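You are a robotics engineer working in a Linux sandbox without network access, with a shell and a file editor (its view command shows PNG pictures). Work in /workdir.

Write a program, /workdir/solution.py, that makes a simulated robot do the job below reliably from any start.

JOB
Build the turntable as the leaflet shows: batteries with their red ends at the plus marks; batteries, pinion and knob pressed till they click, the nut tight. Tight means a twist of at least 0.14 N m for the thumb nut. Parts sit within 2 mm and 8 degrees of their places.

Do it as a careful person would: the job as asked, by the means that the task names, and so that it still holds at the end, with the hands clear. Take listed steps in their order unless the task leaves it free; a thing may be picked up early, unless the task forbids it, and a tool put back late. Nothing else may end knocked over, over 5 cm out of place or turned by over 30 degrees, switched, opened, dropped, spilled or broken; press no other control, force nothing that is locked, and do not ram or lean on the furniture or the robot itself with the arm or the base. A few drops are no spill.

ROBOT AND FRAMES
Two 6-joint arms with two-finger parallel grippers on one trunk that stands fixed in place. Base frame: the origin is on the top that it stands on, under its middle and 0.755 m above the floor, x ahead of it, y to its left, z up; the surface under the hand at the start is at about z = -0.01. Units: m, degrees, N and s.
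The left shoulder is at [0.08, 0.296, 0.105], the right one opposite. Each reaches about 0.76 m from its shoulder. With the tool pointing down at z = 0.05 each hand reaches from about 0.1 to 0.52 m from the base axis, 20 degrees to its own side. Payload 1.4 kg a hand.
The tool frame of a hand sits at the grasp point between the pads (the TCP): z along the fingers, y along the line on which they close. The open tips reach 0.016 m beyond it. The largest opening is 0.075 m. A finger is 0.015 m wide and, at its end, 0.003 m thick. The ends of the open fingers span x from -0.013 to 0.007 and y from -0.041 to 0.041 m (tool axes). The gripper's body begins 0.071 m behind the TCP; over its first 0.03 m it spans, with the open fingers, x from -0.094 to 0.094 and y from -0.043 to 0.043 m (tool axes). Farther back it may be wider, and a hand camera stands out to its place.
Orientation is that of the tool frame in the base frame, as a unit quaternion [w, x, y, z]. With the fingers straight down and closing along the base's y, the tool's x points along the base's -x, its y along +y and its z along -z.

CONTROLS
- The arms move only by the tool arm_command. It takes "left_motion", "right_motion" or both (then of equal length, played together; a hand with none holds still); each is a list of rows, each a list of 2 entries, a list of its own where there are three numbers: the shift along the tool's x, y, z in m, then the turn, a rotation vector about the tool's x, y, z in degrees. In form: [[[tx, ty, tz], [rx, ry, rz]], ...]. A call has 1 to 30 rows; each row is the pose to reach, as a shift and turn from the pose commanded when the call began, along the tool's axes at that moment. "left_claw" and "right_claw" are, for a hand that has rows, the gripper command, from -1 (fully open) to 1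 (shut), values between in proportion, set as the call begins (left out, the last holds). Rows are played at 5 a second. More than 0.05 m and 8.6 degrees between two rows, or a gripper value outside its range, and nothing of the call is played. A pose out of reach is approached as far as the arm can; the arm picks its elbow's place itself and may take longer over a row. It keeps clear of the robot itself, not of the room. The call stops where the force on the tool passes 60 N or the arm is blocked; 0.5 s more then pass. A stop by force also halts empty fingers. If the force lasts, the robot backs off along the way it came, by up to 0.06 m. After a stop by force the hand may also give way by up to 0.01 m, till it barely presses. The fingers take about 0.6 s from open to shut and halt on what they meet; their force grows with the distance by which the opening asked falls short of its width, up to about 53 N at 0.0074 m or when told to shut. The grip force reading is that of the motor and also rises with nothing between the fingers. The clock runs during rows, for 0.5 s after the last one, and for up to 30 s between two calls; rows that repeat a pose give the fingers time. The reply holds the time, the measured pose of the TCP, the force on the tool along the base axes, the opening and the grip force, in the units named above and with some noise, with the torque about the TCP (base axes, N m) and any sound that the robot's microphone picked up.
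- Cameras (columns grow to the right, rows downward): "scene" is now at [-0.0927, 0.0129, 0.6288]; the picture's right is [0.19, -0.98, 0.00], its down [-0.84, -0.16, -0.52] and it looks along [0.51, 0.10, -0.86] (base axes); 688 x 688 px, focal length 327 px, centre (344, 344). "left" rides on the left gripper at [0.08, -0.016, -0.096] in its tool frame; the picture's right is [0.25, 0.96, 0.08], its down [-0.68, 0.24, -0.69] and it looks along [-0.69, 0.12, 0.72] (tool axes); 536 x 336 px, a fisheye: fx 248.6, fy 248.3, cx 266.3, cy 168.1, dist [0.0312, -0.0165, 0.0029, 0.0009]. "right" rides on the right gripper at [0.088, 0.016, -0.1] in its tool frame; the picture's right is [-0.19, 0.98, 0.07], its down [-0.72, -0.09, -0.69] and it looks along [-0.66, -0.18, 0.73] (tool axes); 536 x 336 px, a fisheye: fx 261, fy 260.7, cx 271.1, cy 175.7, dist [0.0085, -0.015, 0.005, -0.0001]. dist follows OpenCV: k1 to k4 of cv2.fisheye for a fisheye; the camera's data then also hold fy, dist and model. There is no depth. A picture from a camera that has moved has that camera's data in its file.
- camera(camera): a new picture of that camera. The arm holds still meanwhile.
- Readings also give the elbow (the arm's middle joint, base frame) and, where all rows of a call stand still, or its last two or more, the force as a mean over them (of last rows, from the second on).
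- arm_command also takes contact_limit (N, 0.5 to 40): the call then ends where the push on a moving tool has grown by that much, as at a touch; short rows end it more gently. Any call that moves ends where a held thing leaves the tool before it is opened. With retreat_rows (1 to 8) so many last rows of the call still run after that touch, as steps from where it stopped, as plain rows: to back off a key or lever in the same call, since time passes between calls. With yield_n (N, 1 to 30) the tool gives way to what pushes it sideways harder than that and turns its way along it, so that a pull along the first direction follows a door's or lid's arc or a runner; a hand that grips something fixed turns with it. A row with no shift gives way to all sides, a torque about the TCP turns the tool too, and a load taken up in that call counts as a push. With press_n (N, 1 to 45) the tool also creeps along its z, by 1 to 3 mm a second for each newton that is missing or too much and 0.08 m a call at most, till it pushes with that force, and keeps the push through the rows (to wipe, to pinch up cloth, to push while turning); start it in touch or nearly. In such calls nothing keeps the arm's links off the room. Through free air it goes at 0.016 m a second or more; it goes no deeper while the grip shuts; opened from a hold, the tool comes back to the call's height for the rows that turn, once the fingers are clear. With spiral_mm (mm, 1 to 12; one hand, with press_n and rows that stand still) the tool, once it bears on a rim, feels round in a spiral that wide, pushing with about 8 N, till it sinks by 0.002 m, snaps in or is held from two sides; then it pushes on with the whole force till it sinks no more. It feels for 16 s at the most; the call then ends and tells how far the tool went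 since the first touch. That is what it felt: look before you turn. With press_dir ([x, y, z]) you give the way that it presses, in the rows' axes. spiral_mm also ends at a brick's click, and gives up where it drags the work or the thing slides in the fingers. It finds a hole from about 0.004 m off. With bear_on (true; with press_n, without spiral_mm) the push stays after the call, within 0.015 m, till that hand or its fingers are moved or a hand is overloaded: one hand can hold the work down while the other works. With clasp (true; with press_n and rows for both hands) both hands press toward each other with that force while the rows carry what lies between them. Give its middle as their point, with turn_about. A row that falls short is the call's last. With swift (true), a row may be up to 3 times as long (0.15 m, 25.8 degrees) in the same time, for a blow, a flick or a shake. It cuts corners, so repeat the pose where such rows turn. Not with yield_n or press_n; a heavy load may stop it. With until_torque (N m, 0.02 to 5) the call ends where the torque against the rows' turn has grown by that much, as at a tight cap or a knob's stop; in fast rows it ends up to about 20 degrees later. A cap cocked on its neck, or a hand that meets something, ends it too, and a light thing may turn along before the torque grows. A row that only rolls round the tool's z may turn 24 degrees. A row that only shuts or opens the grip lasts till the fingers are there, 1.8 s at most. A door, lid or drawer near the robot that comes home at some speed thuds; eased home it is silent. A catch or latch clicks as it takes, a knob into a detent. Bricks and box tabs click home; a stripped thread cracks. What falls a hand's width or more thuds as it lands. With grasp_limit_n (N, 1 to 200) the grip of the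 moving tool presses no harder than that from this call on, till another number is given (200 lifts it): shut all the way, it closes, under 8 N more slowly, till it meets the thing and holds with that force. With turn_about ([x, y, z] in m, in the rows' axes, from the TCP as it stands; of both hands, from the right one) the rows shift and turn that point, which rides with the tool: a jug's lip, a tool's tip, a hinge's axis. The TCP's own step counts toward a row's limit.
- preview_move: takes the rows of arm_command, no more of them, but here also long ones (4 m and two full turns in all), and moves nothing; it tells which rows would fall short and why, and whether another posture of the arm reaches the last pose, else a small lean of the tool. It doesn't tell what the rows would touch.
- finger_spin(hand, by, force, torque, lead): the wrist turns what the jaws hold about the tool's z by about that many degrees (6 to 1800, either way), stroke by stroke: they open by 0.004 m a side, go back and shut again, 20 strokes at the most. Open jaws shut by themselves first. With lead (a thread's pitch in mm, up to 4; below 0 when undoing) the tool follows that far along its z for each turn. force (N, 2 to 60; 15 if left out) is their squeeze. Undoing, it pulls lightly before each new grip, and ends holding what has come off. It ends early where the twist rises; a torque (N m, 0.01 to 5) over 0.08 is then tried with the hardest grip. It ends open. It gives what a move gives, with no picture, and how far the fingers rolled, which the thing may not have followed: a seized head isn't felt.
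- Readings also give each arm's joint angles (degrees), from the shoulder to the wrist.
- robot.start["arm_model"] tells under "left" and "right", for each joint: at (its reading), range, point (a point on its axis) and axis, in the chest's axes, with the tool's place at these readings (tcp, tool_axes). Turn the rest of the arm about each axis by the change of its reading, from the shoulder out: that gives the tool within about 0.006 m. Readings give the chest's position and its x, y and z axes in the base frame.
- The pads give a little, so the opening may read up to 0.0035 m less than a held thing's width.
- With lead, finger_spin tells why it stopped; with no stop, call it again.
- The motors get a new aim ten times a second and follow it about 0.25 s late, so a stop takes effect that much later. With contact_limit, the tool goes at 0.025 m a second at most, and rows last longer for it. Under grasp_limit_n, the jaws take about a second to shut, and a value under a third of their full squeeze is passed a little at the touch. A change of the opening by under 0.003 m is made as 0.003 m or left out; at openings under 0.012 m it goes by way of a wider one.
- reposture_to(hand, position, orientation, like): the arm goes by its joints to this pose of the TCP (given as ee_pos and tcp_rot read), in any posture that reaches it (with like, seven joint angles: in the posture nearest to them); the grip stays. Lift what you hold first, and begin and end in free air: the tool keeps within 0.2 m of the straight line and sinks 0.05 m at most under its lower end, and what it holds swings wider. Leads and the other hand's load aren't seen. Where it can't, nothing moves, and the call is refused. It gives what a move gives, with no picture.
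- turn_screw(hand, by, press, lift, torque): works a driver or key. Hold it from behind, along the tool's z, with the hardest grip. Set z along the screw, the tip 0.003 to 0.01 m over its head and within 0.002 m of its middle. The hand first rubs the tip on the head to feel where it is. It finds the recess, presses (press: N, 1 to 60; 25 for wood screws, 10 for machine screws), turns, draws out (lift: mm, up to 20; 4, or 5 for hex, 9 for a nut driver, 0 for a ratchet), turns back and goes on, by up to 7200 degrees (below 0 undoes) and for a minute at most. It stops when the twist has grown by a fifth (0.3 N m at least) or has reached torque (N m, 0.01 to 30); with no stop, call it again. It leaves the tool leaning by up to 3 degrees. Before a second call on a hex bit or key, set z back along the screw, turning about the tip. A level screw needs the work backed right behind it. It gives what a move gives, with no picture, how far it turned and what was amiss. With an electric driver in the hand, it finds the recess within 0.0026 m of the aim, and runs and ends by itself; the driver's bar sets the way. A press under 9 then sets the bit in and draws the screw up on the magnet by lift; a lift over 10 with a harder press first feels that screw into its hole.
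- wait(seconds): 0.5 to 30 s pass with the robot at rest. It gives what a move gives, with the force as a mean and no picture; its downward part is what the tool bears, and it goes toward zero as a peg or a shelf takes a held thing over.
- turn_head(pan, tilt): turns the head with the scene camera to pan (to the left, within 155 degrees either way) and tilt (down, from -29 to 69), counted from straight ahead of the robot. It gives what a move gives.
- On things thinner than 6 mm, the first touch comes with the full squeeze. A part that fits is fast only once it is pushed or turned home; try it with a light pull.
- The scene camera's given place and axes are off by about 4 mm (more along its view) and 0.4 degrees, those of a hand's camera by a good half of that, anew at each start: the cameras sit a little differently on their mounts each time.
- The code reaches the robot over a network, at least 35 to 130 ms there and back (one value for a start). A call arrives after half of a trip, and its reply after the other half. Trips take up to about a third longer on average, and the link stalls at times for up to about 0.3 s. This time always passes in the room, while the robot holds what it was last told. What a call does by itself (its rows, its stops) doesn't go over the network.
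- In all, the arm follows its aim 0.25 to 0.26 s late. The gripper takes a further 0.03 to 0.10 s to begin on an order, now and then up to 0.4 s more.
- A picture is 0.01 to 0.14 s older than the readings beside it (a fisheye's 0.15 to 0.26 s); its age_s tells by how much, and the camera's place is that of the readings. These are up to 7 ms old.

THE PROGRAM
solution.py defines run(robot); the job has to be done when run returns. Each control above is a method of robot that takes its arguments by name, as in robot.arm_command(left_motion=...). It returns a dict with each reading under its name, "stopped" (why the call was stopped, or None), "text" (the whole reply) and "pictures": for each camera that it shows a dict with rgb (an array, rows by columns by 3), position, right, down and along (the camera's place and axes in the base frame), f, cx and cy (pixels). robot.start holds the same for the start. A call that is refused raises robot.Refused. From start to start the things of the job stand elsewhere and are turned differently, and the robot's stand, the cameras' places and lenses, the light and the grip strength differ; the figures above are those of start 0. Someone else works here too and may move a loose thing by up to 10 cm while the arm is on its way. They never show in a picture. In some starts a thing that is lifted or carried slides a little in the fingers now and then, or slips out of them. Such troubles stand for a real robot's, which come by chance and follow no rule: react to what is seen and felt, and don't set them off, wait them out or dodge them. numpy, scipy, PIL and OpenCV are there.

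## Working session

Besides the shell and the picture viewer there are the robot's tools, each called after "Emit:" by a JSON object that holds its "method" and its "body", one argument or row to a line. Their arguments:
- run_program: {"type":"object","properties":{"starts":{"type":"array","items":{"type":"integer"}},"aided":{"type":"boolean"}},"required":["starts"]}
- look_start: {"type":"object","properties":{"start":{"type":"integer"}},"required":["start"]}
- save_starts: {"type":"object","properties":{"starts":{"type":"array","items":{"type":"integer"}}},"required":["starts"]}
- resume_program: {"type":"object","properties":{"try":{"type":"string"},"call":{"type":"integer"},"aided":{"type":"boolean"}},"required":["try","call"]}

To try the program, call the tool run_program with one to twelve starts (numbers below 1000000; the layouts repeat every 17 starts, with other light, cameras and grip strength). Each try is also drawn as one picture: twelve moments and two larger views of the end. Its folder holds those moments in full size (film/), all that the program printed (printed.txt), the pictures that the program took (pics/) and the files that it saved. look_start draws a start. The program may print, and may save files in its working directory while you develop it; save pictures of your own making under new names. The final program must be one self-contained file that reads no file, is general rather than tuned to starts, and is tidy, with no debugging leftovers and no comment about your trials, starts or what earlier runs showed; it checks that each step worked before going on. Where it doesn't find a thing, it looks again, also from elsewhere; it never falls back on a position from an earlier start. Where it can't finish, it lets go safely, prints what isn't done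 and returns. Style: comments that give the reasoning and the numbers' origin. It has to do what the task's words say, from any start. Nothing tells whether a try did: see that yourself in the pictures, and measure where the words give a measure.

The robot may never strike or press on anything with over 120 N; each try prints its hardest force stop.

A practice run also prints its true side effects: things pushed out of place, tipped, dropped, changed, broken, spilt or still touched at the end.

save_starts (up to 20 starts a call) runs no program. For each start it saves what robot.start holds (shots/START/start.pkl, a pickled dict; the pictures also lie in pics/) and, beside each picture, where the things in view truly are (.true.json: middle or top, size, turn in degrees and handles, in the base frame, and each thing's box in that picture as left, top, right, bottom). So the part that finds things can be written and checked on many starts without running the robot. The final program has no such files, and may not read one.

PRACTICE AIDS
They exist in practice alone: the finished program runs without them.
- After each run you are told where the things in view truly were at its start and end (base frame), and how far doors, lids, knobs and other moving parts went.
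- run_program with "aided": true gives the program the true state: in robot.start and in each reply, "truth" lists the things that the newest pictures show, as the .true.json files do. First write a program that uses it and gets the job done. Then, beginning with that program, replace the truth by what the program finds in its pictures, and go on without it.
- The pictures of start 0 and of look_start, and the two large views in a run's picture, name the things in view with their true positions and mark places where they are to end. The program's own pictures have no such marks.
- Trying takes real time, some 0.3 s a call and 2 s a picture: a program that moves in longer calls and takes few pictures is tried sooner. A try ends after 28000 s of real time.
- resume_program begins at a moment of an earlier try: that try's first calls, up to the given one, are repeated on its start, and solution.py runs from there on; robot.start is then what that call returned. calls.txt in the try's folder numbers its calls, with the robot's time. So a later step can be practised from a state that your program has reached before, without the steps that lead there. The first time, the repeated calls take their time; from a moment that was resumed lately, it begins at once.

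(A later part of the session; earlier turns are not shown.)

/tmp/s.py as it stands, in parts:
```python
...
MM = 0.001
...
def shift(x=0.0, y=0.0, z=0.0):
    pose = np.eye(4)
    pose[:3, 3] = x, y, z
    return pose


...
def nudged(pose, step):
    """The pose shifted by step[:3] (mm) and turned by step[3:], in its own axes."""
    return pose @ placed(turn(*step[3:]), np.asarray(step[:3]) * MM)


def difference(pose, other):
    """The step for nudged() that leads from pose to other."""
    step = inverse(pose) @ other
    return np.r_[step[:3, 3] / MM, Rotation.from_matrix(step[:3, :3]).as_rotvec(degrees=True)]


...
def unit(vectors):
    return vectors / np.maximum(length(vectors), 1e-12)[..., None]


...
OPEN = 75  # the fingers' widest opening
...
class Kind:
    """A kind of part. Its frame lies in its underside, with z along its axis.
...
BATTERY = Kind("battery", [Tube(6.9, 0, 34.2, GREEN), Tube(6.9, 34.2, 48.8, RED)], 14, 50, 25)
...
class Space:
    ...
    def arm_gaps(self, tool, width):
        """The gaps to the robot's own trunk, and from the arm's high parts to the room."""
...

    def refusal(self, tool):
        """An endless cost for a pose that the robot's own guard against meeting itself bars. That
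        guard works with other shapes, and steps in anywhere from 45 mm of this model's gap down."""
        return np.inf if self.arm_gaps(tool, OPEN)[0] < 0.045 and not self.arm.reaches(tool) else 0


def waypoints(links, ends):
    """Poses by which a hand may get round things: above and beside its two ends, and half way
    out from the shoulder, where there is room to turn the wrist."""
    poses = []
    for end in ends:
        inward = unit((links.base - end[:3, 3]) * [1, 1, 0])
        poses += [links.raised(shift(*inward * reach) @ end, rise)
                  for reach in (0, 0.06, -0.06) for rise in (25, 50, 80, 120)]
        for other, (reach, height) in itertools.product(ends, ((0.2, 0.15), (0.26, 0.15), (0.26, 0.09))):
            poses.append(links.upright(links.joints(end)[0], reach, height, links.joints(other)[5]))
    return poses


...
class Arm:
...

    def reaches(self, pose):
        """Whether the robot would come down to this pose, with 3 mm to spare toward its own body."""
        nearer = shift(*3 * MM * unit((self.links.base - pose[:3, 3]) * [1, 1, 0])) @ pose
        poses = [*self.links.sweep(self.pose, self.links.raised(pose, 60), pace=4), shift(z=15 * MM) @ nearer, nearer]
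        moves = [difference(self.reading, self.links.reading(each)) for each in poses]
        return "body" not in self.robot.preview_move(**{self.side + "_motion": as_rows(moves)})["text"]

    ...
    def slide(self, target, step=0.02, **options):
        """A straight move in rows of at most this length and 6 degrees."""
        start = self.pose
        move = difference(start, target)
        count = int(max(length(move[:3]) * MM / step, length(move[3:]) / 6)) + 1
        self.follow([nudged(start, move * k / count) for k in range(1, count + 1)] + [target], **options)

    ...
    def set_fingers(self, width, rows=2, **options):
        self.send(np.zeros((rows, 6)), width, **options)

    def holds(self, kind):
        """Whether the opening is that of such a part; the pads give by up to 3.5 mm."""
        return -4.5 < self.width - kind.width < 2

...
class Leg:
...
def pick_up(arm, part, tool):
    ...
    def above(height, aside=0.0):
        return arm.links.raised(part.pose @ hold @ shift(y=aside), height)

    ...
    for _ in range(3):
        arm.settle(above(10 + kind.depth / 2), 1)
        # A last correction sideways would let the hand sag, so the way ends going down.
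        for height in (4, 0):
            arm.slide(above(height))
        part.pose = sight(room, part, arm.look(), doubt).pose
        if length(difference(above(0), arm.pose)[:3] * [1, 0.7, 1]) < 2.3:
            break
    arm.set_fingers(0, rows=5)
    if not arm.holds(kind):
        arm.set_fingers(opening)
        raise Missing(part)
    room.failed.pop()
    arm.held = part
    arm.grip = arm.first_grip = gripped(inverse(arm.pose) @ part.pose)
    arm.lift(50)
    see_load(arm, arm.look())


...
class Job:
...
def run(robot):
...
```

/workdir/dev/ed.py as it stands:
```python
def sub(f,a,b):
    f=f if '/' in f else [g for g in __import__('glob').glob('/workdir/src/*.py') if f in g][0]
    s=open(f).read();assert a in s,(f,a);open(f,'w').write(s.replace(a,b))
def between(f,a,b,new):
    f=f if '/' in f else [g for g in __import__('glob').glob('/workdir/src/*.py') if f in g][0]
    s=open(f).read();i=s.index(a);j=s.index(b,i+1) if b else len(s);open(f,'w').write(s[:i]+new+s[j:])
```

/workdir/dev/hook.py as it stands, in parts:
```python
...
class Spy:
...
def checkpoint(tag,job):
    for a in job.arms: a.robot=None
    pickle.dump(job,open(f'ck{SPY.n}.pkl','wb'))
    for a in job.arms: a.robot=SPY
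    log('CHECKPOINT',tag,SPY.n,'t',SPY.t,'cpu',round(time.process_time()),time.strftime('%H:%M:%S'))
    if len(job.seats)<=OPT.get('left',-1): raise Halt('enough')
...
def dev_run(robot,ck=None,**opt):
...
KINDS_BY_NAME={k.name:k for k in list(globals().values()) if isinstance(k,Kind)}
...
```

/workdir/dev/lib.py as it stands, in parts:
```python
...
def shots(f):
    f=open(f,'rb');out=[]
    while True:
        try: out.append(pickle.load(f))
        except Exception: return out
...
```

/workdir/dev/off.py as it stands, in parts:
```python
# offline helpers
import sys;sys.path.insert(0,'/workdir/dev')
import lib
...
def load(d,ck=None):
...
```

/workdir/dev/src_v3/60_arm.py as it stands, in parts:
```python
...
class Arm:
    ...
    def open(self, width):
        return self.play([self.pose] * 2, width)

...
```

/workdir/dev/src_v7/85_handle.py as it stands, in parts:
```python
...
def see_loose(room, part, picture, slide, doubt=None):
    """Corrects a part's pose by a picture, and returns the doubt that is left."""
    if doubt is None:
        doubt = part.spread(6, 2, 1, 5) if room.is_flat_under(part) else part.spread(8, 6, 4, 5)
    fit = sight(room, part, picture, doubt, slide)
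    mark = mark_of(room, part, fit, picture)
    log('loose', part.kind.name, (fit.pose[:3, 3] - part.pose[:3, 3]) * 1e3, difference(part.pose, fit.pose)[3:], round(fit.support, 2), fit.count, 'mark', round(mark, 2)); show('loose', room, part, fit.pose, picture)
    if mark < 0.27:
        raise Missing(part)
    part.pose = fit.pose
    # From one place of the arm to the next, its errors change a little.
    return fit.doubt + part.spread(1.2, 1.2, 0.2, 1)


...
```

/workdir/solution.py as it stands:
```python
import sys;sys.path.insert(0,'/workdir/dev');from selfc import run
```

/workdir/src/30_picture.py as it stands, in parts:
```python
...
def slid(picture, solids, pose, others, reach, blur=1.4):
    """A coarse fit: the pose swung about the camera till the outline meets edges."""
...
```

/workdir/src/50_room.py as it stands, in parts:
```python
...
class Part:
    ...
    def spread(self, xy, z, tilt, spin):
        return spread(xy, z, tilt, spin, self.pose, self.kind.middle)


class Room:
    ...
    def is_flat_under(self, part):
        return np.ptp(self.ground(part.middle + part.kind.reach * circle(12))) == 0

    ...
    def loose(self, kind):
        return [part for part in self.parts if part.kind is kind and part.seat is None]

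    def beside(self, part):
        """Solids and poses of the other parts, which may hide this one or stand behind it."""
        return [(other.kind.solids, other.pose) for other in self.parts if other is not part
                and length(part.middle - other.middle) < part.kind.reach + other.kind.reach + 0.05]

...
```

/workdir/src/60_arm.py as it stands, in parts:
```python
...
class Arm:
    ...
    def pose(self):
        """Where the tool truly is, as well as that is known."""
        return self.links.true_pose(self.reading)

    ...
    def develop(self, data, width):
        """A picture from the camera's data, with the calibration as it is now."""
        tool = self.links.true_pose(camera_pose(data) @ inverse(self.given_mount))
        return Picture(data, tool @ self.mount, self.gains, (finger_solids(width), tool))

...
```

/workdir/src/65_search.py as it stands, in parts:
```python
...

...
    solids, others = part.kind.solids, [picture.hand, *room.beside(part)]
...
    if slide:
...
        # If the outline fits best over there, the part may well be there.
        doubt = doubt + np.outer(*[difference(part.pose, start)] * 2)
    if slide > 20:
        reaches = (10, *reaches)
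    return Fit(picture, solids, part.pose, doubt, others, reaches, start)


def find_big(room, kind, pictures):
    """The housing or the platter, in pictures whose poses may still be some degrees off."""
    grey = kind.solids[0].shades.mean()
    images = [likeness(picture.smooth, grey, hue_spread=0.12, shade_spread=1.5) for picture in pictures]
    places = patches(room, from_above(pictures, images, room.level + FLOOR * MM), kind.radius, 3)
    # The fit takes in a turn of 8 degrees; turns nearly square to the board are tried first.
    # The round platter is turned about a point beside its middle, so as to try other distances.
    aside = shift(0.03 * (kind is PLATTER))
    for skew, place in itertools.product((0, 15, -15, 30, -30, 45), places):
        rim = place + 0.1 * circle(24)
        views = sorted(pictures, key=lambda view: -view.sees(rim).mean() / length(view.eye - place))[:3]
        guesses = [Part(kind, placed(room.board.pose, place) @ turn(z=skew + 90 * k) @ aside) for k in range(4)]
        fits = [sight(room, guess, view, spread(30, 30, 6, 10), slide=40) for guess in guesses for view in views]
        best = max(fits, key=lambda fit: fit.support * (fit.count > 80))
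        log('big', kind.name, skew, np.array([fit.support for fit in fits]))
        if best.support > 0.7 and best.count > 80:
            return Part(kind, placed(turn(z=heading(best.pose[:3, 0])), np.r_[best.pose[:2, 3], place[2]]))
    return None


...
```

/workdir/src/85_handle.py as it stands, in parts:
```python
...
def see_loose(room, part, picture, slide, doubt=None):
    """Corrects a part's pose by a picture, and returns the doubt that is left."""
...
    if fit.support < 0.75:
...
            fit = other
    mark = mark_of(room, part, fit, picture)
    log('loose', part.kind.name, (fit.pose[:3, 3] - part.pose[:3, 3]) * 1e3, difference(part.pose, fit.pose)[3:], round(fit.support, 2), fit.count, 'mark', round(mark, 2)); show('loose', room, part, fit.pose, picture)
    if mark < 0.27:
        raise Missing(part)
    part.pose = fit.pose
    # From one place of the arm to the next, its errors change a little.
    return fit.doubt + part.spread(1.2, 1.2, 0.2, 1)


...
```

```bash
cd /workdir && cat > /tmp/e3.py <<'E'
import sys;sys.path.insert(0,'/workdir/dev')
from ed import *
between('65_','def sight(','def find_big','''def sight(room, part, picture, doubt, slide=0, nudge=np.zeros(6)):
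    """Fits a part near its last pose, after a nudge and after sliding its outline by up to so many px."""
    solids, others = part.kind.solids, [picture.hand, *room.beside(part)]
    start, reaches = nudged(part.pose, nudge), (6, 4, 2.5)
    if slide:
        start = slid(picture, solids, start, others, slide)
        # If the outline fits best over there, the part may well be there.
        doubt = doubt + np.outer(*[difference(part.pose, start)] * 2)
    if slide > 20:
        reaches = (10, *reaches)
    return Fit(picture, solids, part.pose, doubt, others, reaches, start)


''')
sub('85_','''    if doubt is None:
        doubt = part.spread(6, 2, 1, 5) if room.is_flat_under(part) else part.spread(8, 6, 4, 5)
    fit = sight(room, part, picture, doubt, slide)
''','''    wide = part.spread(6, 2, 1, 5) if room.is_flat_under(part) else part.spread(8, 6, 4, 5)
    fit = sight(room, part, picture, wide if doubt is None else doubt, slide)
    if fit.support < 0.75:
        # The outline may have caught the wrong one of two edges that run side by side.
        other = max((sight(room, part, picture, wide, slide, side * nudge)
                     for nudge in np.linalg.cholesky(wide).T for side in (-1, 1)), key=lambda each: each.support)
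        log('NOTE refit', round(fit.support, 2), round(other.support, 2))
        if other.support > fit.support + 0.2:
            fit = other
''')
E
grep -q "nudge=np.zeros" src/65_search.py || python /tmp/e3.py
cat > /tmp/t1.py <<'E'
import sys;sys.path.insert(0,'/workdir/dev')
from off import *
lib.show=lambda *a:None;lib.SPY.log=sys.stdout
d='runs/042_start29'
job=pickle.load(open(d+'/ck724.pkl','rb'));room=job.room;A={a.side:a for a in job.arms};part=room.loose(PLATTER)[0]
for s in shots(d+'/shots.pk'):
    if 720<=s['n']<=733:
      for z in (-9,-4.5,0):
        part.pose=shift(.3,-.03,z*MM);pic=A[s['cam']].develop(s,s['read'][s['cam']+'_gripper_width']*1e3)
        see_loose(room,part,pic,12);print(s['n'],z,part.middle*1e3,part.pose[:3,2])
E
python /tmp/t1.py; dev/lg 042_start38 612 660 170 | head -50
```

```text
NOTE refit 0.51 0.89
loose platter [-0.17 -1.58  8.31] [-2.6  -2.43 -0.22] 0.89 227 mark 0.72
724 -9 [299.36 -31.08  10.29] [-0.04  0.05  1.  ]
loose platter [-0.17 -1.58  3.81] [-2.59 -2.41 -0.22] 0.9 227 mark 0.73
724 -4.5 [299.36 -31.08  10.29] [-0.04  0.05  1.  ]
loose platter [-0.17 -1.57 -0.67] [-2.62 -2.45 -0.12] 0.89 227 mark 0.72
724 0 [299.36 -31.06  10.31] [-0.04  0.05  1.  ]
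loose platter [ 2.27 -0.26  9.59] [-3.73 -2.9   0.23] 0.94 216 mark 0.86
727 -9 [301.71 -29.54  11.55] [-0.05  0.06  1.  ]
loose platter [ 2.28 -0.26  5.07] [-3.74 -2.87  0.19] 0.94 216 mark 0.86
727 -4.5 [301.73 -29.54  11.54] [-0.05  0.07  1.  ]
loose platter [ 2.3  -0.28  0.6 ] [-3.68 -2.87  0.13] 0.94 216 mark 0.85
727 0 [301.75 -29.58  11.56] [-0.05  0.06  1.  ]
loose platter [ 0.46 -0.92 10.05] [-3.79 -2.91 -0.51] 0.94 254 mark 0.83
729 -9 [299.9  -30.19  12.01] [-0.05  0.07  1.  ]
loose platter [ 0.47 -0.91  5.51] [-3.81 -2.86 -0.13] 0.93 256 mark 0.83
729 -4.5 [299.92 -30.17  11.98] [-0.05  0.07  1.  ]
loose platter [ 0.46 -0.89  1.01] [-3.8  -2.87 -0.05] 0.94 257 mark 0.83
729 0 [299.91 -30.16  11.98] [-0.05  0.07  1.  ]
 #612 t807.8 l 2 [-0.4 -0.1 -1.8] -> [338.7 192.8 92.1] F [-1.3, 1.2, 0.6] w 13.6 51.5 
 #613 t810.4 l 10 [0.1 0. 12.9] -> [338.2 191.8 79.1] F [-0.2, 0.5, 0.8] w 13.6 52.3 
housing [-2.2 -0.22 0.04 -0.03 0.11 -0.03] 0.72 991
load yellow gear [1.03 0.49 24.03] [-0. -0. -1.] [-0.16 0.49 -0.01 0.04 0.16 -0. ] 0.76 115
PECK hover [2.05 -1.31 3.71]
 #615 t813.4 l 10 [2.2 0.4 5.8] -> [337.7 192.6 74.6] F [-0.2, -0.7, 0.9] w 13.6 52.1 
 #616 t814.4 l 2 [-0.1 0. 2.5] -> [337.2 192.9 71.3] F [0.7, 0.4, 0.3] w 13.6 51.9 
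 #617 t815.4 l 2 [-0.1 0. 2.5] -> [337. 193.2 69.5] F [-0.3, -0.8, -0.4] w 13.6 51.7 
housing [0.27 0.45 -0.22 -0.06 -0.03 0.08] 0.75 1045
load yellow gear [1.29 0.5 23.77] [-0.01 -0. -1. ] [-0.41 0.5 0.25 0.06 0.39 -0. ] 0.79 112
PECK [0. 0.] [0.73 -0.4 -5.75] 0.7 [-0.3 -0.8 -0.4]
TRUTH yellow gear [0.335, 0.192, 0.055] 49.0 1 belief-true [2. -0.5 -3. ] foot in housing [35.01 -0.6 46. ]
 #619 t816.7 l 2 [0.4 0. 2.5] -> [337.4 192.6 65.9] F [0.3, -0.5, 0.0] w 13.6 51.9 
 #620 t817.7 l 2 [0.5 0.2 2.5] -> [336.9 192.8 63.1] F [0.9, 1.0, 0.8] w 13.6 51.7 
 #621 t818.7 l 2 [0.2 0.2 2.5] -> [337. 192.7 61.3] F [1.6, -0.7, 0.5] w 13.6 52.0 
 #622 t819.7 l 2 [0.3 0.2 2.5] -> [337.1 193.1 59.3] F [1.2, -0.3, 0.4] w 13.6 52.0 
 #623 t820.7 l 2 [0.3 -0. 2.5] -> [337.1 192.9 58.4] F [1.7, -1.0, 3.4] w 13.6 51.6 
 #624 t821.8 l 2 [0.3 0.1 2.5] -> [337.1 192.9 58.3] F [2.7, -1.1, 5.2] w 13.6 51.2 
housing [-0.04 -0.22 0.34 0.07 0.01 -0.01] 0.78 1006
slid? 0.79 108 [-0.38 0.12 0.79 -0.04 1.63 -0. ]
load yellow gear [0.99 0.46 23.93] [-0.01 -0. -1. ] [-0.11 0.46 0.1 0.15 0.31 -0. ] 0.68 106
LOWER [1.29 -0.63 -1.36] 5.2 [2.7 -1.1 5.2]
TRUTH yellow gear [0.336, 0.192, 0.044] 49.0 2 belief-true [1.4 -1. -2.8] foot in housing [36. 0.42 35. ]
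 #626 t823.1 l 2 [0.1 -0. -5.2] -> [336.3 192.8 58.7] F [1.0, -0.7, 1.2] w 13.6 51.8 
 #627 t824.5 l 3 [0. 0. 0.] {'claw': 0.44} -> [336.3 192.7 58.7] F [0.2, 0.9, -0.1] w 20.6 0.0 
 #628 t826.0 l 4 [1. -0.4 -45.1] -> [333.5 194.2 101.6] F [-0.9, 1.2, -0.7] w 20.6 0.1 
housing [-0.01 0.4 0.05 0.09 0.17 0.01] 0.71 1013
SEAT yellow gear [0.19 -0.04 -0.06] [-0.11 1.4 0. ] 0.78 103
TRUTH yellow gear [0.336, 0.192, 0.044] 49.0 0 belief-true [0.6 -0.2 -1.5] foot in housing [36. 0.41 36. ]
CHECKPOINT red gear 629 t 826.0 cpu 220 02:52:07
plan red gear [286.76 438.82 8.24] 3.5 [[287.0, 439.0, -1.0], (0, 0.0, 16.0), [300.0, 192.0, 45.0]]
 #630 t832.5 l 23 [173.4 159.6 20.8] {'claw': 0.25} -> [245.1 412.1 83.8] F [1.3, 0.9, -0.1] w 27.6 0.0 
loose red gear [1.14 2.11 -0. ] [-0.09 0.13 -1.07] 0.69 163 mark 0.54
 #632 t834.0 l 3 [-3.1 -51.8 16.7] -> [290.1 436.4 67.1] F [-1.7, -0.8, -1.9] w 27.6 0.1 
loose red gear [-0.41 -1.37 0.14] [-0.14 0.14 0.66] 0.67 178 mark 0.51
 #634 t835.3 l 3 [1.4 0.3 28.7] -> [290.8 434.9 41.2] F [0.7, 0.4, 0.0] w 27.6 0.0 
 #635 t836.3 l 2 [-0.4 0.9 2.9] -> [290.1 435. 37.7] F [-1.0, 0.1, 0.3] w 27.6 0.2 
 #636 t837.4 l 2 [-0.1 0.1 8.7] -> [290.1 434.3 29.2] F [0.0, 1.0, 0.2] w 27.6 0.0 
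 #637 t838.4 l 2 [-0.7 -0.1 4.2] -> [289.8 435.2 24.7] F [0.4, -0.7, 1.0] w 27.6 0.1 
at grasp [0.1 -0.35 1.93 -0.32 0.08 -0.1 ]
TRUTH red gear [0.289, 0.438, 0.01] -70.0 0 belief-true [-2.4 2.2 -0.3] foot in housing 
 #639 t840.3 l 5 [0. 0. 0.] {'claw': 1.0} -> [289.6 434.9 23.8] F [-0.9, 0.8, 0.8] w 22.0 52.3 
 #640 t841.3 l 2 [0. 0. 0.] {'claw': 0.25} -> [290. 435.2 23.7] F [0.1, -0.2, 0.5] w 28.0 0.0 
TROUBLE the red gear isn't where it was
 #641 t842.7 l 4 [0.6 1.5 -40.2] -> [288.5 434. 59.6] F [-0.2, -0.1, -0.8] w 28.0 0.1 
 #642 t846.3 l 14 [-3.8 10.5 -65.5] {'claw': -1.0} -> [277.8 435.2 127. ] F [-1.8, -0.3, -0.6] w 74.9 0.0 
 #644 t851.3 l 20 [-67.2 6.5 1.2] {'claw': -1.0} -> [345.4 455.8 130.9] F [-0.7, 0.5, 0.9] w 74.9 0.1 
 #646 t855.4 l 16 [-79.2 -6.6 -22.8] {'claw': -1.0} -> [280. 507.9 120.9] F [-0.2, -0.8, -0.8] w 74.9 0.1 
 #648 t857.3 l 5 [110.1 -1.5 -1.2] {'claw': -1.0} -> [202.4 431.7 125.2] F [1.3, 0.6, 0.8] w 74.9 0.0 
 #650 t859.1 l 5 [-4.2 -107.2 1.1] {'claw': -1.0} -> [276. 355.2 124.5] F [-1.1, 0.6, -1.1] w 74.9 0.1 
```

```bash
cd /workdir && cat > /tmp/e4.py <<'E'
import sys;sys.path.insert(0,'/workdir/dev')
from ed import *
sub('85_','''    arm.set_fingers(0, rows=5)
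    if not arm.holds(kind):''','''    arm.set_fingers(0, rows=5)
    if arm.width > kind.width + 2:
        # The fingertips may have caught a wider step just below.
        arm.set_fingers(opening, rows=3)
        arm.slide(above(3))
        arm.set_fingers(0, rows=5)
    if not arm.holds(kind):''')
E
python /tmp/e4.py; python dev/build.py /tmp/s.py; dev/stub "'042_start29/ck939.pkl',troubles=3"
```

```text
undefined set() unused set()
unused in outline {'eye'}
2202 lines
```

Emit:
{"method": "resume_program", "body": {
  "try": "042_start29",
  "call": 939,
  "aided": true
}}

```text
start 29: the program ran to its end; ended at 1759 s after 169 calls; force stops 0; side effects: none; picture: runs/045_start29/film.png
truly, at the start (base frame, m): motor middle [0.232, 0.018, 0.008], turned -53.0 degrees; blue gear middle [0.25, 0.589, 0.008], turned 155.0 degrees; yellow gear middle [0.21, 0.385, 0.008], turned -78.0 degrees; red gear middle [0.248, 0.45, 0.01], turned -14.0 degrees; ball post middle [0.115, 0.183, 0.0], turned -87.0 degrees; ball post middle [0.229, 0.511, 0.024], turned 20.0 degrees; ball post middle [0.173, 0.447, 0.024], turned 170.0 degrees; ball post middle [0.174, 0.542, 0.024], turned 88.0 degrees; platter middle [0.334, -0.337, 0.012], turned -12.0 degrees; pinion middle [0.153, -0.024, -0.002], turned 144.0 degrees; battery middle [0.438, -0.131, 0.008], turned 113.0 degrees; battery middle [0.297, -0.059, -0.001], turned 17.0 degrees; battery middle [0.4, -0.035, 0.008], turned 85.0 degrees; thumb nut middle [0.119, -0.354, 0.008], turned 0.0 degrees; speed knob middle [0.161, -0.237, 0.009], turned 60.0 degrees; turntable leaflet middle [0.406, 0.506, 0.133], turned -93.0 degrees
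truly, at the end (base frame, m): ball post middle [0.198, 0.132, 0.03], turned -15.0 degrees; platter middle [0.267, 0.192, 0.064], turned 153.0 degrees; battery middle [0.189, 0.195, 0.018], turned -92.0 degrees; thumb nut middle [0.267, 0.191, 0.083], turned -155.0 degrees; speed knob middle [0.179, 0.106, 0.051], turned -158.0 degrees; turntable leaflet middle [0.406, 0.506, 0.133], turned -93.0 degrees; turntable housing middle [0.267, 0.191, 0.044], turned -92.0 degrees; blue backdrop board middle [0.315, 0.146, 0.001], turned -93.0 degrees
built
```

```bash
cd /workdir && python dev/sm.py 045; dev/lg 045_start29 939 975 190 | head -50; dev/stub "'042_start38/ck1007.pkl',troubles=3"
```

```text
== 045_start29
thumb nut #939 m.88 m.87 g g g rel1.5 down-1.0 m.68 load0.81
thumb nut #988 m.81 m.71 g rel0.4 P4 n n n n n n n n n n TIGHT [ 0.   -0.02  0.06  0.07  0.17  0.2   0.3   0.34  0.52  0.6 ] SEAT0.2/0.92 BUILT load0.81 hous0.68
CHECKPOINT thumb nut 988 t 1485.6 cpu 10 04:36:39
 #940 preview right hand would fall short: row 3, 4 (row 3: the arm would meet the robot's body; short by 0.015 m and 0.0 degrees; no clear posture reaches the last pose from here; it does w
 #941 preview right hand would fall short: row 3, 4 (row 3: the arm would meet the robot's body; short by 0.015 m and 0.0 degrees; no clear posture reaches the last pose from here; it does w
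plan thumb nut [115.3 -360.54 2.89] inf []
 #942 preview every row is in reach
 #943 preview right hand would fall short: row 3, 4 (row 3: the arm would meet the robot's body; short by 0.015 m and 0.0 degrees; no clear posture reaches the last pose from here; it does w
 #944 preview right hand would fall short: row 3, 4 (row 3: the arm would meet the robot's body; short by 0.016 m and 0.0 degrees; another posture of the arm reaches the last pose)
 #945 preview every row is in reach
 #946 preview right hand would fall short: row 3, 4, 5 (row 3: the arm would meet the other arm; short by 0.08 m and 6.0 degrees; no clear posture reaches the last pose from here; it does wi
 #947 preview right hand would fall short: row 3, 4, 5 (row 3: the arm would meet the other arm; short by 0.103 m and 25.0 degrees; no clear posture reaches the last pose from here; it does 
 #948 preview right hand would fall short: row 3, 4, 5 (row 3: the arm would meet the other arm; short by 0.116 m and 25.0 degrees; no clear posture reaches the last pose from here; it does 
 #949 preview every row is in reach
 #950 preview every row is in reach
plan thumb nut [115.3 -360.54 2.89] 16.4 [[115.0, -361.0, -4.0], (1, 24.0, 12.0), [140.0, -70.0, -9.0], (0, 0.0, 10.0), [267.0, 190.0, 77.0]]
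 #951 t1444.3 l 16 [237.3 201.9 -37.7] -> [218.1 425.4 149.1] F [1.1, -0.4, -0.9] w 24.6 0.0 
 #952 t1447.8 r 13 [121.2 -80.8 72.8] {'claw': -0.23} -> [139.8 -381.9 85. ] F [1.0, 0.7, 0.1] w 46.6 0.1 
loose thumb nut [2.31 3.65 -0.51] [0.84 0.74 -0.02] 0.93 43 mark 0.88
 #954 t1449.2 r 2 [-5.7 8.2 23.5] -> [130.1 -373.4 62.6] F [-0.1, -0.6, 0.7] w 46.6 0.1 
loose thumb nut [0.71 0.74 1.18] [1. -0.16 -0.01] 0.9 49 mark 0.87
 #956 t1450.7 r 3 [-5.9 11.5 26.3] -> [119.9 -359.5 39.5] F [0.6, -0.7, 0.1] w 46.6 0.0 
 #957 t1451.7 r 2 [-5.4 -2.2 10.2] -> [121.4 -359.2 27.4] F [0.2, -0.2, 1.7] w 46.6 0.1 
 #958 t1452.8 r 2 [-0.4 -0.6 3.8] -> [121.4 -359.3 27.2] F [3.4, -0.2, 5.5] w 46.6 0.0 
at grasp [1.77 1.21 -1.98 0.35 -0.25 0.18]
TRUTH thumb nut [0.119, -0.354, 0.008] 0.0 0 belief-true [1.4 -3.1 -3.7] foot in housing 
 #960 t1454.0 r 2 [4.8 1.6 -11.4] -> [118.8 -358.9 35.2] F [1.4, 1.0, -0.1] w 46.6 0.2 
 #961 t1455.0 r 2 [-0.6 -0.9 -5.6] -> [123.1 -360.5 38.9] F [-0.3, 0.1, -1.5] w 46.6 0.0 
 #962 t1456.1 r 2 [1. 0.7 -0.2] -> [122.5 -359.9 40. ] F [-0.7, 0.1, 0.3] w 46.6 0.0 
 #963 t1457.1 r 2 [-4.7 -2.3 10.2] -> [122.7 -360. 30.7] F [0.4, -1.4, 0.8] w 46.6 0.1 
 #964 t1458.2 r 2 [-2.2 -1.1 5.7] -> [122.1 -360. 27.6] F [2.5, 0.6, 5.9] w 46.6 0.0 
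at grasp [1.13 0.32 -2.79 -0.14 -0.15 -0.1 ]
TRUTH thumb nut [0.119, -0.354, 0.008] 0.0 0 belief-true [1.1 -3.1 -3.6] foot in housing 
 #966 t1459.4 r 2 [5.4 2.6 -10.5] -> [119.9 -359.1 35. ] F [-0.8, -0.3, -1.1] w 46.6 0.2 
 #967 t1460.5 r 2 [0.7 -0.5 -5.2] -> [123.6 -360.3 38.8] F [-1.2, -0.1, -0.6] w 46.6 0.0 
 #968 t1461.5 r 2 [1.8 0.6 -0. ] -> [122.7 -360.3 40.5] F [1.4, -0.1, 0.1] w 46.6 0.1 
 #969 t1462.6 r 2 [-4.6 -1.9 10.8] -> [121.3 -360. 30.1] F [-0.2, -0.9, 0.4] w 46.6 0.0 
 #970 t1463.6 r 2 [-2.8 -1.2 4.5] -> [121.3 -360.8 27.5] F [2.0, 0.7, 5.7] w 46.6 0.2 
at grasp [2.18 -0.46 -2.36 0.04 -0.29 0.01]
TRUTH thumb nut [0.119, -0.354, 0.008] 0.0 0 belief-true [1.2 -2.9 -3.8] foot in housing 
 #972 t1465.6 r 5 [0. 0. 0.] {'claw': 1.0} -> [119.8 -361.1 27.4] F [-0.1, -0.4, 3.7] w 27.8 53.8 
 #973 t1467.2 r 5 [11.6 -9.4 -54. ] -> [140.8 -377.1 71.4] F [-1.4, 0.6, -1.4] w 27.8 53.9 
load thumb nut [-7.99 -0.53 26.35] [0.41 0. -0.91] [-1.64 -0.53 0.1 -0.05 0.1 -0.01] 0.81 54
 #975 preview every row is in reach
release 1.5 [71.26 31.94 97.83 74.61 -0.26 0.71]
way 0.5 20
```

Emit:
{"method": "resume_program", "body": {
  "try": "042_start38",
  "call": 1007,
  "aided": true
}}

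```text
start 38: the program ran to its end; ended at 1965 s after 296 calls; force stops 0; side effects: none; picture: runs/046_start38/film.png
truly, at the start (base frame, m): motor middle [0.298, 0.048, 0.008], turned -165.0 degrees; blue gear middle [0.224, 0.656, 0.008], turned 106.0 degrees; yellow gear middle [0.284, 0.378, 0.008], turned 151.0 degrees; red gear middle [0.289, 0.438, 0.01], turned -70.0 degrees; ball post middle [0.209, 0.39, 0.024], turned -82.0 degrees; ball post middle [0.186, 0.419, 0.024], turned 13.0 degrees; ball post middle [0.206, 0.443, 0.024], turned 46.0 degrees; ball post middle [0.201, 0.62, 0.024], turned -111.0 degrees; platter middle [0.395, -0.33, 0.012], turned -42.0 degrees; pinion middle [0.139, -0.206, -0.002], turned -98.0 degrees; battery middle [0.26, -0.378, 0.009], turned 140.0 degrees; battery middle [0.472, -0.108, 0.009], turned -10.0 degrees; battery middle [0.376, -0.068, 0.0], turned -127.0 degrees; thumb nut middle [0.161, -0.356, 0.005], turned 165.0 degrees; speed knob middle [0.381, -0.01, 0.0], turned 85.0 degrees; turntable leaflet middle [0.425, 0.511, 0.134], turned -90.0 degrees
truly, at the end (base frame, m): motor middle [0.333, 0.245, 0.023], turned -161.0 degrees; blue gear middle [0.318, 0.214, 0.017], turned 136.0 degrees; ball post middle [0.367, 0.256, 0.03], turned -117.0 degrees; ball post middle [0.234, 0.132, 0.03], turned -30.0 degrees; ball post middle [0.384, 0.114, 0.015], turned 176.0 degrees; ball post middle [0.259, 0.236, 0.015], turned -86.0 degrees; platter middle [0.3, 0.199, 0.074], turned 153.0 degrees; pinion middle [0.333, 0.245, 0.037], turned 85.0 degrees; battery middle [0.249, 0.194, 0.025], turned -90.0 degrees; battery middle [0.223, 0.195, 0.025], turned -91.0 degrees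; thumb nut middle [0.2, -0.007, 0.0], turned -167.0 degrees; speed knob middle [0.216, 0.106, 0.052], turned 72.0 degrees; turntable leaflet middle [0.425, 0.511, 0.134], turned -90.0 degrees
Trying again, as the housing isn't where it was.
Trying again, as the housing isn't to be seen.
Trying again, as the housing isn't to be seen.
Trying again, as the housing isn't to be seen.
ended Halt('troubles')
```

```bash
cd /workdir && python dev/sm.py 046; dev/lg 046_start38 939 1035 190 | head -36
```

```text
== 046_start38
thumb nut #1007 m.81 m.89 OOR#1044 g OOR#1049 g OOR#1054 g rel1.4 down0.8 m.83 load0.70
thumb nut #1071 m.87 m.59 g rel0.5 TROUBLE the housing isn't where it was rel0.0 down0.5 m.6 TROUBLE the housing isn't to be seen TROUBLE the housing isn't to be seen TROUBLE the housing isn't to be seen Traceback (most recent call last): Traceback (most recent call last): load0.85 hous0.34
CHECKPOINT thumb nut 1071 t 1359.7 cpu 11 05:13:15
 #1008 preview every row is in reach
plan thumb nut [161.18 -356.76 2.01] inf []
 #1009 preview every row is in reach
 #1010 preview right hand would fall short: row 5, 6 (row 5: the arm would meet the robot's body; short by 0.046 m and 1.0 degrees; no clear posture reaches the last pose from here; it does 
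 #1011 preview right hand would fall short: row 4, 5, 6 (row 4: the arm would meet the robot's body; short by 0.003 m and 2.0 degrees; no clear posture reaches the last pose from here; it do
 #1012 preview right hand would fall short: row 5, 6 (row 5: the arm would meet the robot's body; short by 0.043 m and 0.0 degrees; no clear posture reaches the last pose from here; it does 
 #1013 preview right hand would fall short: row 4, 5, 6 (row 4: the arm would meet the robot's body; short by 0.005 m and 4.0 degrees; no clear posture reaches the last pose from here; it do
 #1014 preview right hand would fall short: row 5, 6, 7 (row 5: the arm would meet the robot's body; short by 0.004 m and 3.0 degrees; no clear posture reaches the last pose from here; it do
 #1015 preview right hand would fall short: row 4, 5, 6 (row 4: the arm would meet the robot's body; short by 0.007 m and 6.0 degrees; no clear posture reaches the last pose from here; it do
 #1016 preview right hand would fall short: row 3, 4, 5 (row 3: the arm would meet the robot's body; short by 0.006 m and 4.0 degrees; no clear posture reaches the last pose from here; it do
 #1017 preview every row is in reach
 #1018 preview right hand would fall short: row 5, 6 (row 5: the arm would meet the robot's body; short by 0.029 m and 0.0 degrees; no clear posture reaches the last pose from here; it does 
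 #1019 preview right hand would fall short: row 5, 6 (row 5: the arm would meet the robot's body; short by 0.036 m and 0.0 degrees; no clear posture reaches the last pose from here; it does 
 #1020 preview right hand would fall short: row 5, 6 (row 5: the arm would meet the robot's body; short by 0.043 m and 0.0 degrees; no clear posture reaches the last pose from here; it does 
 #1021 preview right hand would fall short: row 5, 6 (row 5: the arm would meet the robot's body; short by 0.048 m and 2.0 degrees; no clear posture reaches the last pose from here; it does 
 #1022 preview right hand would fall short: row 6, 7 (row 6: the arm would meet the robot's body; short by 0.015 m and 0.0 degrees; no clear posture reaches the last pose from here; it does 
 #1023 preview right hand would fall short: row 4, 5, 6 (row 4: the arm would meet the robot's body; short by 0.008 m and 5.0 degrees; no clear posture reaches the last pose from here; it do
 #1024 preview right hand would fall short: row 4, 5, 6 (row 4: the arm would meet the robot's body; short by 0.009 m and 7.0 degrees; no clear posture reaches the last pose from here; it do
 #1025 preview right hand would fall short: row 6, 7 (row 6: the arm would meet the robot's body; short by 0.011 m and 0.0 degrees; no clear posture reaches the last pose from here; it does 
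 #1026 preview right hand would fall short: row 4, 5, 6 (row 4: the arm would meet the robot's body; short by 0.007 m and 5.0 degrees; no clear posture reaches the last pose from here; it do
 #1027 preview right hand would fall short: row 4, 5, 6 (row 4: the arm would meet the robot's body; short by 0.013 m and 11.0 degrees; no clear posture reaches the last pose from here; it d
 #1028 preview right hand would fall short: row 4, 5, 6 (row 4: the arm would meet the robot's body; short by 0.011 m and 8.0 degrees; no clear posture reaches the last pose from here; it do
 #1029 preview right hand would fall short: row 3, 4 (row 3: the arm would meet the robot's body; short by 0.02 m and 0.0 degrees; another posture of the arm reaches the last pose)
 #1030 preview every row is in reach
 #1031 preview every row is in reach
 #1032 preview every row is in reach
 #1033 preview right hand would fall short: row 3, 4, 5, 6 (row 3: the arm would meet the other arm; short by 0.07 m and 19.0 degrees; another posture of the arm reaches the last pose)
 #1034 preview right hand would fall short: row 3, 4, 5 (row 3: the arm would meet the other arm; short by 0.087 m and 10.0 degrees; no clear posture reaches the last pose from here; it does
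 #1035 preview every row is in reach
plan thumb nut [161.18 -356.76 2.01] 10.0 [[164.0, -357.0, -4.0], (1, 24.0, 12.0), [220.0, -70.0, -9.0], (0, 0.0, 10.0), [300.0, 191.0, 76.0]]
```

```bash
cd /workdir && grep -A1 "^SEAT" runs/042_start38/log.txt | grep TRUTH | sed 's/belief.*foot/foot/'; python - <<'E'
import sys;sys.path.insert(0,'dev')
from off import *
for r in('042_start38','046_start38'):
  for s in shots('runs/%s/shots.pk'%r):
    if s['n']>985 and any(t['name']=='platter' for t in s['truth']): print(r,s['n'],[(t['name'],t['centre']) for t in s['truth'] if t['name'] in('platter','battery','blue gear')]);break
E
dev/lg 046_start38 1036 1060 230
```

```text
TRUTH battery [0.274, 0.192, 0.019] -91.0 11 foot in housing [-26.    -0.26   9.  ]
TRUTH battery [0.248, 0.193, 0.019] -91.0 62 foot in housing [-52.01   0.46   8.  ]
TRUTH battery [0.222, 0.193, 0.019] -90.0 5 foot in housing [-78.01  -0.03  10.  ]
TRUTH motor [0.332, 0.243, 0.023] -160.0 0 foot in housing [31.5  51.31  6.  ]
TRUTH pinion [0.333, 0.243, 0.036] 62.0 0 foot in housing [32.46 50.35 29.  ]
TRUTH blue gear [0.346, 0.219, 0.037] 106.0 0 foot in housing [45.7  26.53 29.  ]
TRUTH yellow gear [0.336, 0.192, 0.044] 49.0 0 foot in housing [36.    0.41 36.  ]
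TRUTH red gear [0.3, 0.192, 0.055] 154.0 0 foot in housing [ 0.  0. 45.]
TRUTH ball post [0.366, 0.254, 0.03] -117.0 0 foot in housing [65.04 63.    6.  ]
TRUTH ball post [0.365, 0.13, 0.03] -30.0 0 foot in housing [ 65.55 -61.42   6.  ]
TRUTH ball post [0.233, 0.131, 0.03] -30.0 0 foot in housing [-66.46 -62.58   6.  ]
TRUTH ball post [0.234, 0.255, 0.03] -139.0 0 foot in housing [-66.84  61.1    6.  ]
TRUTH platter [0.3, 0.193, 0.064] 155.0 0 foot in housing [ 0.  0. 52.]
TRUTH speed knob [0.215, 0.104, 0.052] 70.0 0 foot in housing [-84.01 -89.94  43.  ]
042_start38 988 [('platter', [0.3, 0.193, 0.064]), ('battery', [0.248, 0.193, 0.019]), ('battery', [0.222, 0.193, 0.019]), ('battery', [0.274, 0.193, 0.019])]
046_start38 1038 [('blue gear', [0.318, 0.212, 0.017]), ('platter', [0.301, 0.192, 0.074]), ('battery', [0.248, 0.193, 0.025]), ('battery', [0.222, 0.193, 0.025]), ('battery', [0.274, 0.193, 0.019])]
 #1036 t1319.8 l 14 [278.2 150.2 -42.4] -> [217.1 423.7 146.9] F [-1.6, -2.9, -1.7] w 25.5 0.1 
way 0.5 12
 #1037 t1324.9 r 12 [100.9 -60.1 75.1] {'claw': -0.23} -> [156.1 -355. 78.1] F [1.4, 0.8, 1.2] w 46.5 0.1 
loose thumb nut [-0.61 -0.56 0.39] [-0.55 -0.55 -0.11] 0.91 43 mark 0.81
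 #1039 t1326.2 r 2 [-3. -3.8 18.8] -> [158.7 -358.5 58.8] F [-0.3, -0.1, 0.6] w 46.5 0.0 
loose thumb nut [0.04 0.13 -0.26] [0.04 -1.12 0.02] 0.98 50 mark 0.89
 #1041 t1327.5 r 3 [-0.3 1.3 25.4] -> [158. -357.6 34.5] F [1.5, -1.7, 0.8] w 46.5 0.1 
 #1042 t1328.5 r 2 [0.2 1.6 1.1] -> [157.7 -355.6 33.1] F [1.6, -1.9, 1.2] w 46.5 0.1 
 #1043 t1329.5 r 2 [0.6 -0.6 10.7] -> [159. -356.6 25.6] F [0.3, -0.7, 0.0] w 46.5 0.1 
 #1044 t1330.4 r 2 [1.6 0.9 7.2] -> [158.9 -356.6 25.6] F [0.2, 0.1, -0.3] w 46.5 0.0 right hand out of reach, approached as far as the arm can: row 1 (row 1: the arm would meet the robot's body; short by 0.008 m and 0.0 degrees)
at grasp [-0.9 -0.45 -7.64 0.12 0.31 0.38]
TRUTH thumb nut [0.161, -0.356, 0.005] 165.0 25 belief-true [0.4 -1.3 -3.4] foot in housing 
 #1046 t1331.5 r 2 [0.7 0.7 -7.3] -> [156.1 -355.8 29.8] F [0.8, -0.3, -0.3] w 46.5 0.1 
 #1047 t1332.5 r 2 [-1.7 -1. -3.2] -> [158.1 -356.5 32.8] F [-0.1, 0.0, -0.7] w 46.5 0.1 
 #1048 t1333.5 r 2 [0.1 -0.1 10.9] -> [159. -356.7 25.3] F [0.2, 1.0, 1.8] w 46.5 0.0 
 #1049 t1334.3 r 2 [1. 0.6 7.4] -> [158.8 -356.2 24.9] F [-0.5, 0.0, 0.3] w 46.5 0.0 right hand out of reach, approached as far as the arm can: row 1 (row 1: the arm would meet the robot's body; short by 0.008 m and 1.0 degrees)
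at grasp [-0.59 -0.25 -7.23 0.12 0.11 0.18]
TRUTH thumb nut [0.161, -0.356, 0.005] 165.0 25 belief-true [0.6 -1.1 -3.8] foot in housing 
 #1051 t1335.5 r 2 [0.3 0.5 -7.8] -> [157.5 -354.9 30.8] F [1.9, -1.1, 0.4] w 46.5 0.1 
 #1052 t1336.5 r 2 [-0.3 -1.4 -1.8] -> [158.9 -356.5 32.1] F [-0.7, 0.3, -0.5] w 46.5 0.1 
 #1053 t1337.5 r 2 [0.7 0.3 10.6] -> [158.5 -357. 24.2] F [-0.2, 1.5, -0.4] w 46.5 0.1 
 #1054 t1338.3 r 2 [0.2 0.8 6.7] -> [158.5 -357. 24.2] F [-0.2, 1.1, 0.2] w 46.5 0.0 right hand out of reach, approached as far as the arm can: row 1 (row 1: the arm would meet the robot's body; short by 0.006 m and 1.0 degrees)
at grasp [0.04 -0.69 -6.77 0.43 -0.45 -0.06]
TRUTH thumb nut [0.161, -0.356, 0.005] 165.0 25 belief-true [0.6 -1.1 -4.1] foot in housing 
 #1056 t1340.2 r 5 [0. 0. 0.] {'claw': 1.0} -> [157.8 -356.4 23.4] F [-0.3, -0.5, 1.2] w 27.3 51.7 
 #1057 t1341.8 r 5 [-1.4 0.7 -50.1] -> [159. -355.9 70.5] F [0.1, -1.0, -1.5] w 27.3 52.3 
slid? 0.84 50 [-0.06 -0.05 1.38 -0.01 -2.12 -0. ]
load thumb nut [-5.19 -0.34 28.25] [0.4 0. -0.92] [0.14 -0.34 0.18 -0.06 -0.02 0.01] 0.71 55
release 1.4 [53.13 39.25 85.1 79.33 2.12 -4.68]
way 0.5 19
 #1059 t1348.5 r 19 [-155.3 250.8 9.1] -> [225.1 -69.1 73.5] F [0.6, 1.2, -1.0] w 27.3 51.6 
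slid? 0.8 51 [-0.13 -0.12 1.17 -0.03 -1.7 0. ]
load thumb nut [-5.33 -0.35 28.32] [0.4 0. -0.92] [0.23 -0.35 0.06 -0.06 -0. 0.01] 0.7 57
```

```bash
cd /workdir && cat > /tmp/e5.py <<'E'
import sys;sys.path.insert(0,'/workdir/dev')
from ed import *
between('55_','    def refusal','def waypoints','''    def refusal(self, tool):
        """The cost of a pose that the robot's own guard against meeting itself bars, or nearly. That
        guard works with other shapes, and steps in anywhere from 45 mm of this model's gap down."""
        if self.arm_gaps(tool, OPEN)[0] > 0.045:
            return 0
        return 4 * (not self.arm.reaches(tool, spare=9)) if self.arm.reaches(tool, spare=2) else np.inf


''')
sub('60_','def reaches(self, pose):','def reaches(self, pose, spare):')
sub('60_','with 3 mm to spare','with so many mm to spare')
sub('60_','shift(*3 * MM * unit(','shift(*spare * MM * unit(')
E
python /tmp/e5.py; python dev/build.py /tmp/s.py
cat > dev/fat <<'E'
#!/bin/bash
# self-contained build with the logging harness
cd /workdir; (for f in src/*.py; do cat $f; echo; done; sed 's/^Kind.__reduce__.*//;s/^_ki=.*//' dev/hook.py; cat <<'P'
import types
_m=types.ModuleType('lib');sys.modules['lib']=_m
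for _k,_v in list(globals().items()):
    if isinstance(_v,(type,types.FunctionType)) and _v.__module__==Job.__module__: _v.__module__='lib' if _v is not Job else _v.__module__;setattr(_m,_k,_v)
Job.__module__='lib'
Kind.__reduce__=lambda s:(_kind,(s.name,)) if KINDS_BY_NAME[s.name] is s else (Kind,(s.name,s.solids,s.width,s.top,s.depth))
def spy(robot,n=0):
    global SPY
    SPY=Spy(robot,n);return SPY
P
echo "def run(robot): dev_run(robot,$1)") > solution.py
E
chmod +x dev/fat; dev/fat "troubles=9"; cd /tmp && python - <<'E'
import sys,pickle;sys.path.insert(0,'/workdir')
import solution as s
class R: start=pickle.load(open('/workdir/shots/0/start.pkl','rb'));Refused=Exception
j=s.Job(s.spy(R));s.checkpoint('x',j);print('ok')
E
cd /workdir; python -c "
import sys;sys.path.insert(0,'dev')
from off import *
print(pickle.load(open('/tmp/ck0.pkl','rb')).seats[0].kind is BATTERY)"
```

```text
undefined set() unused set()
unused in outline {'eye'}
2204 lines
ok
True
```

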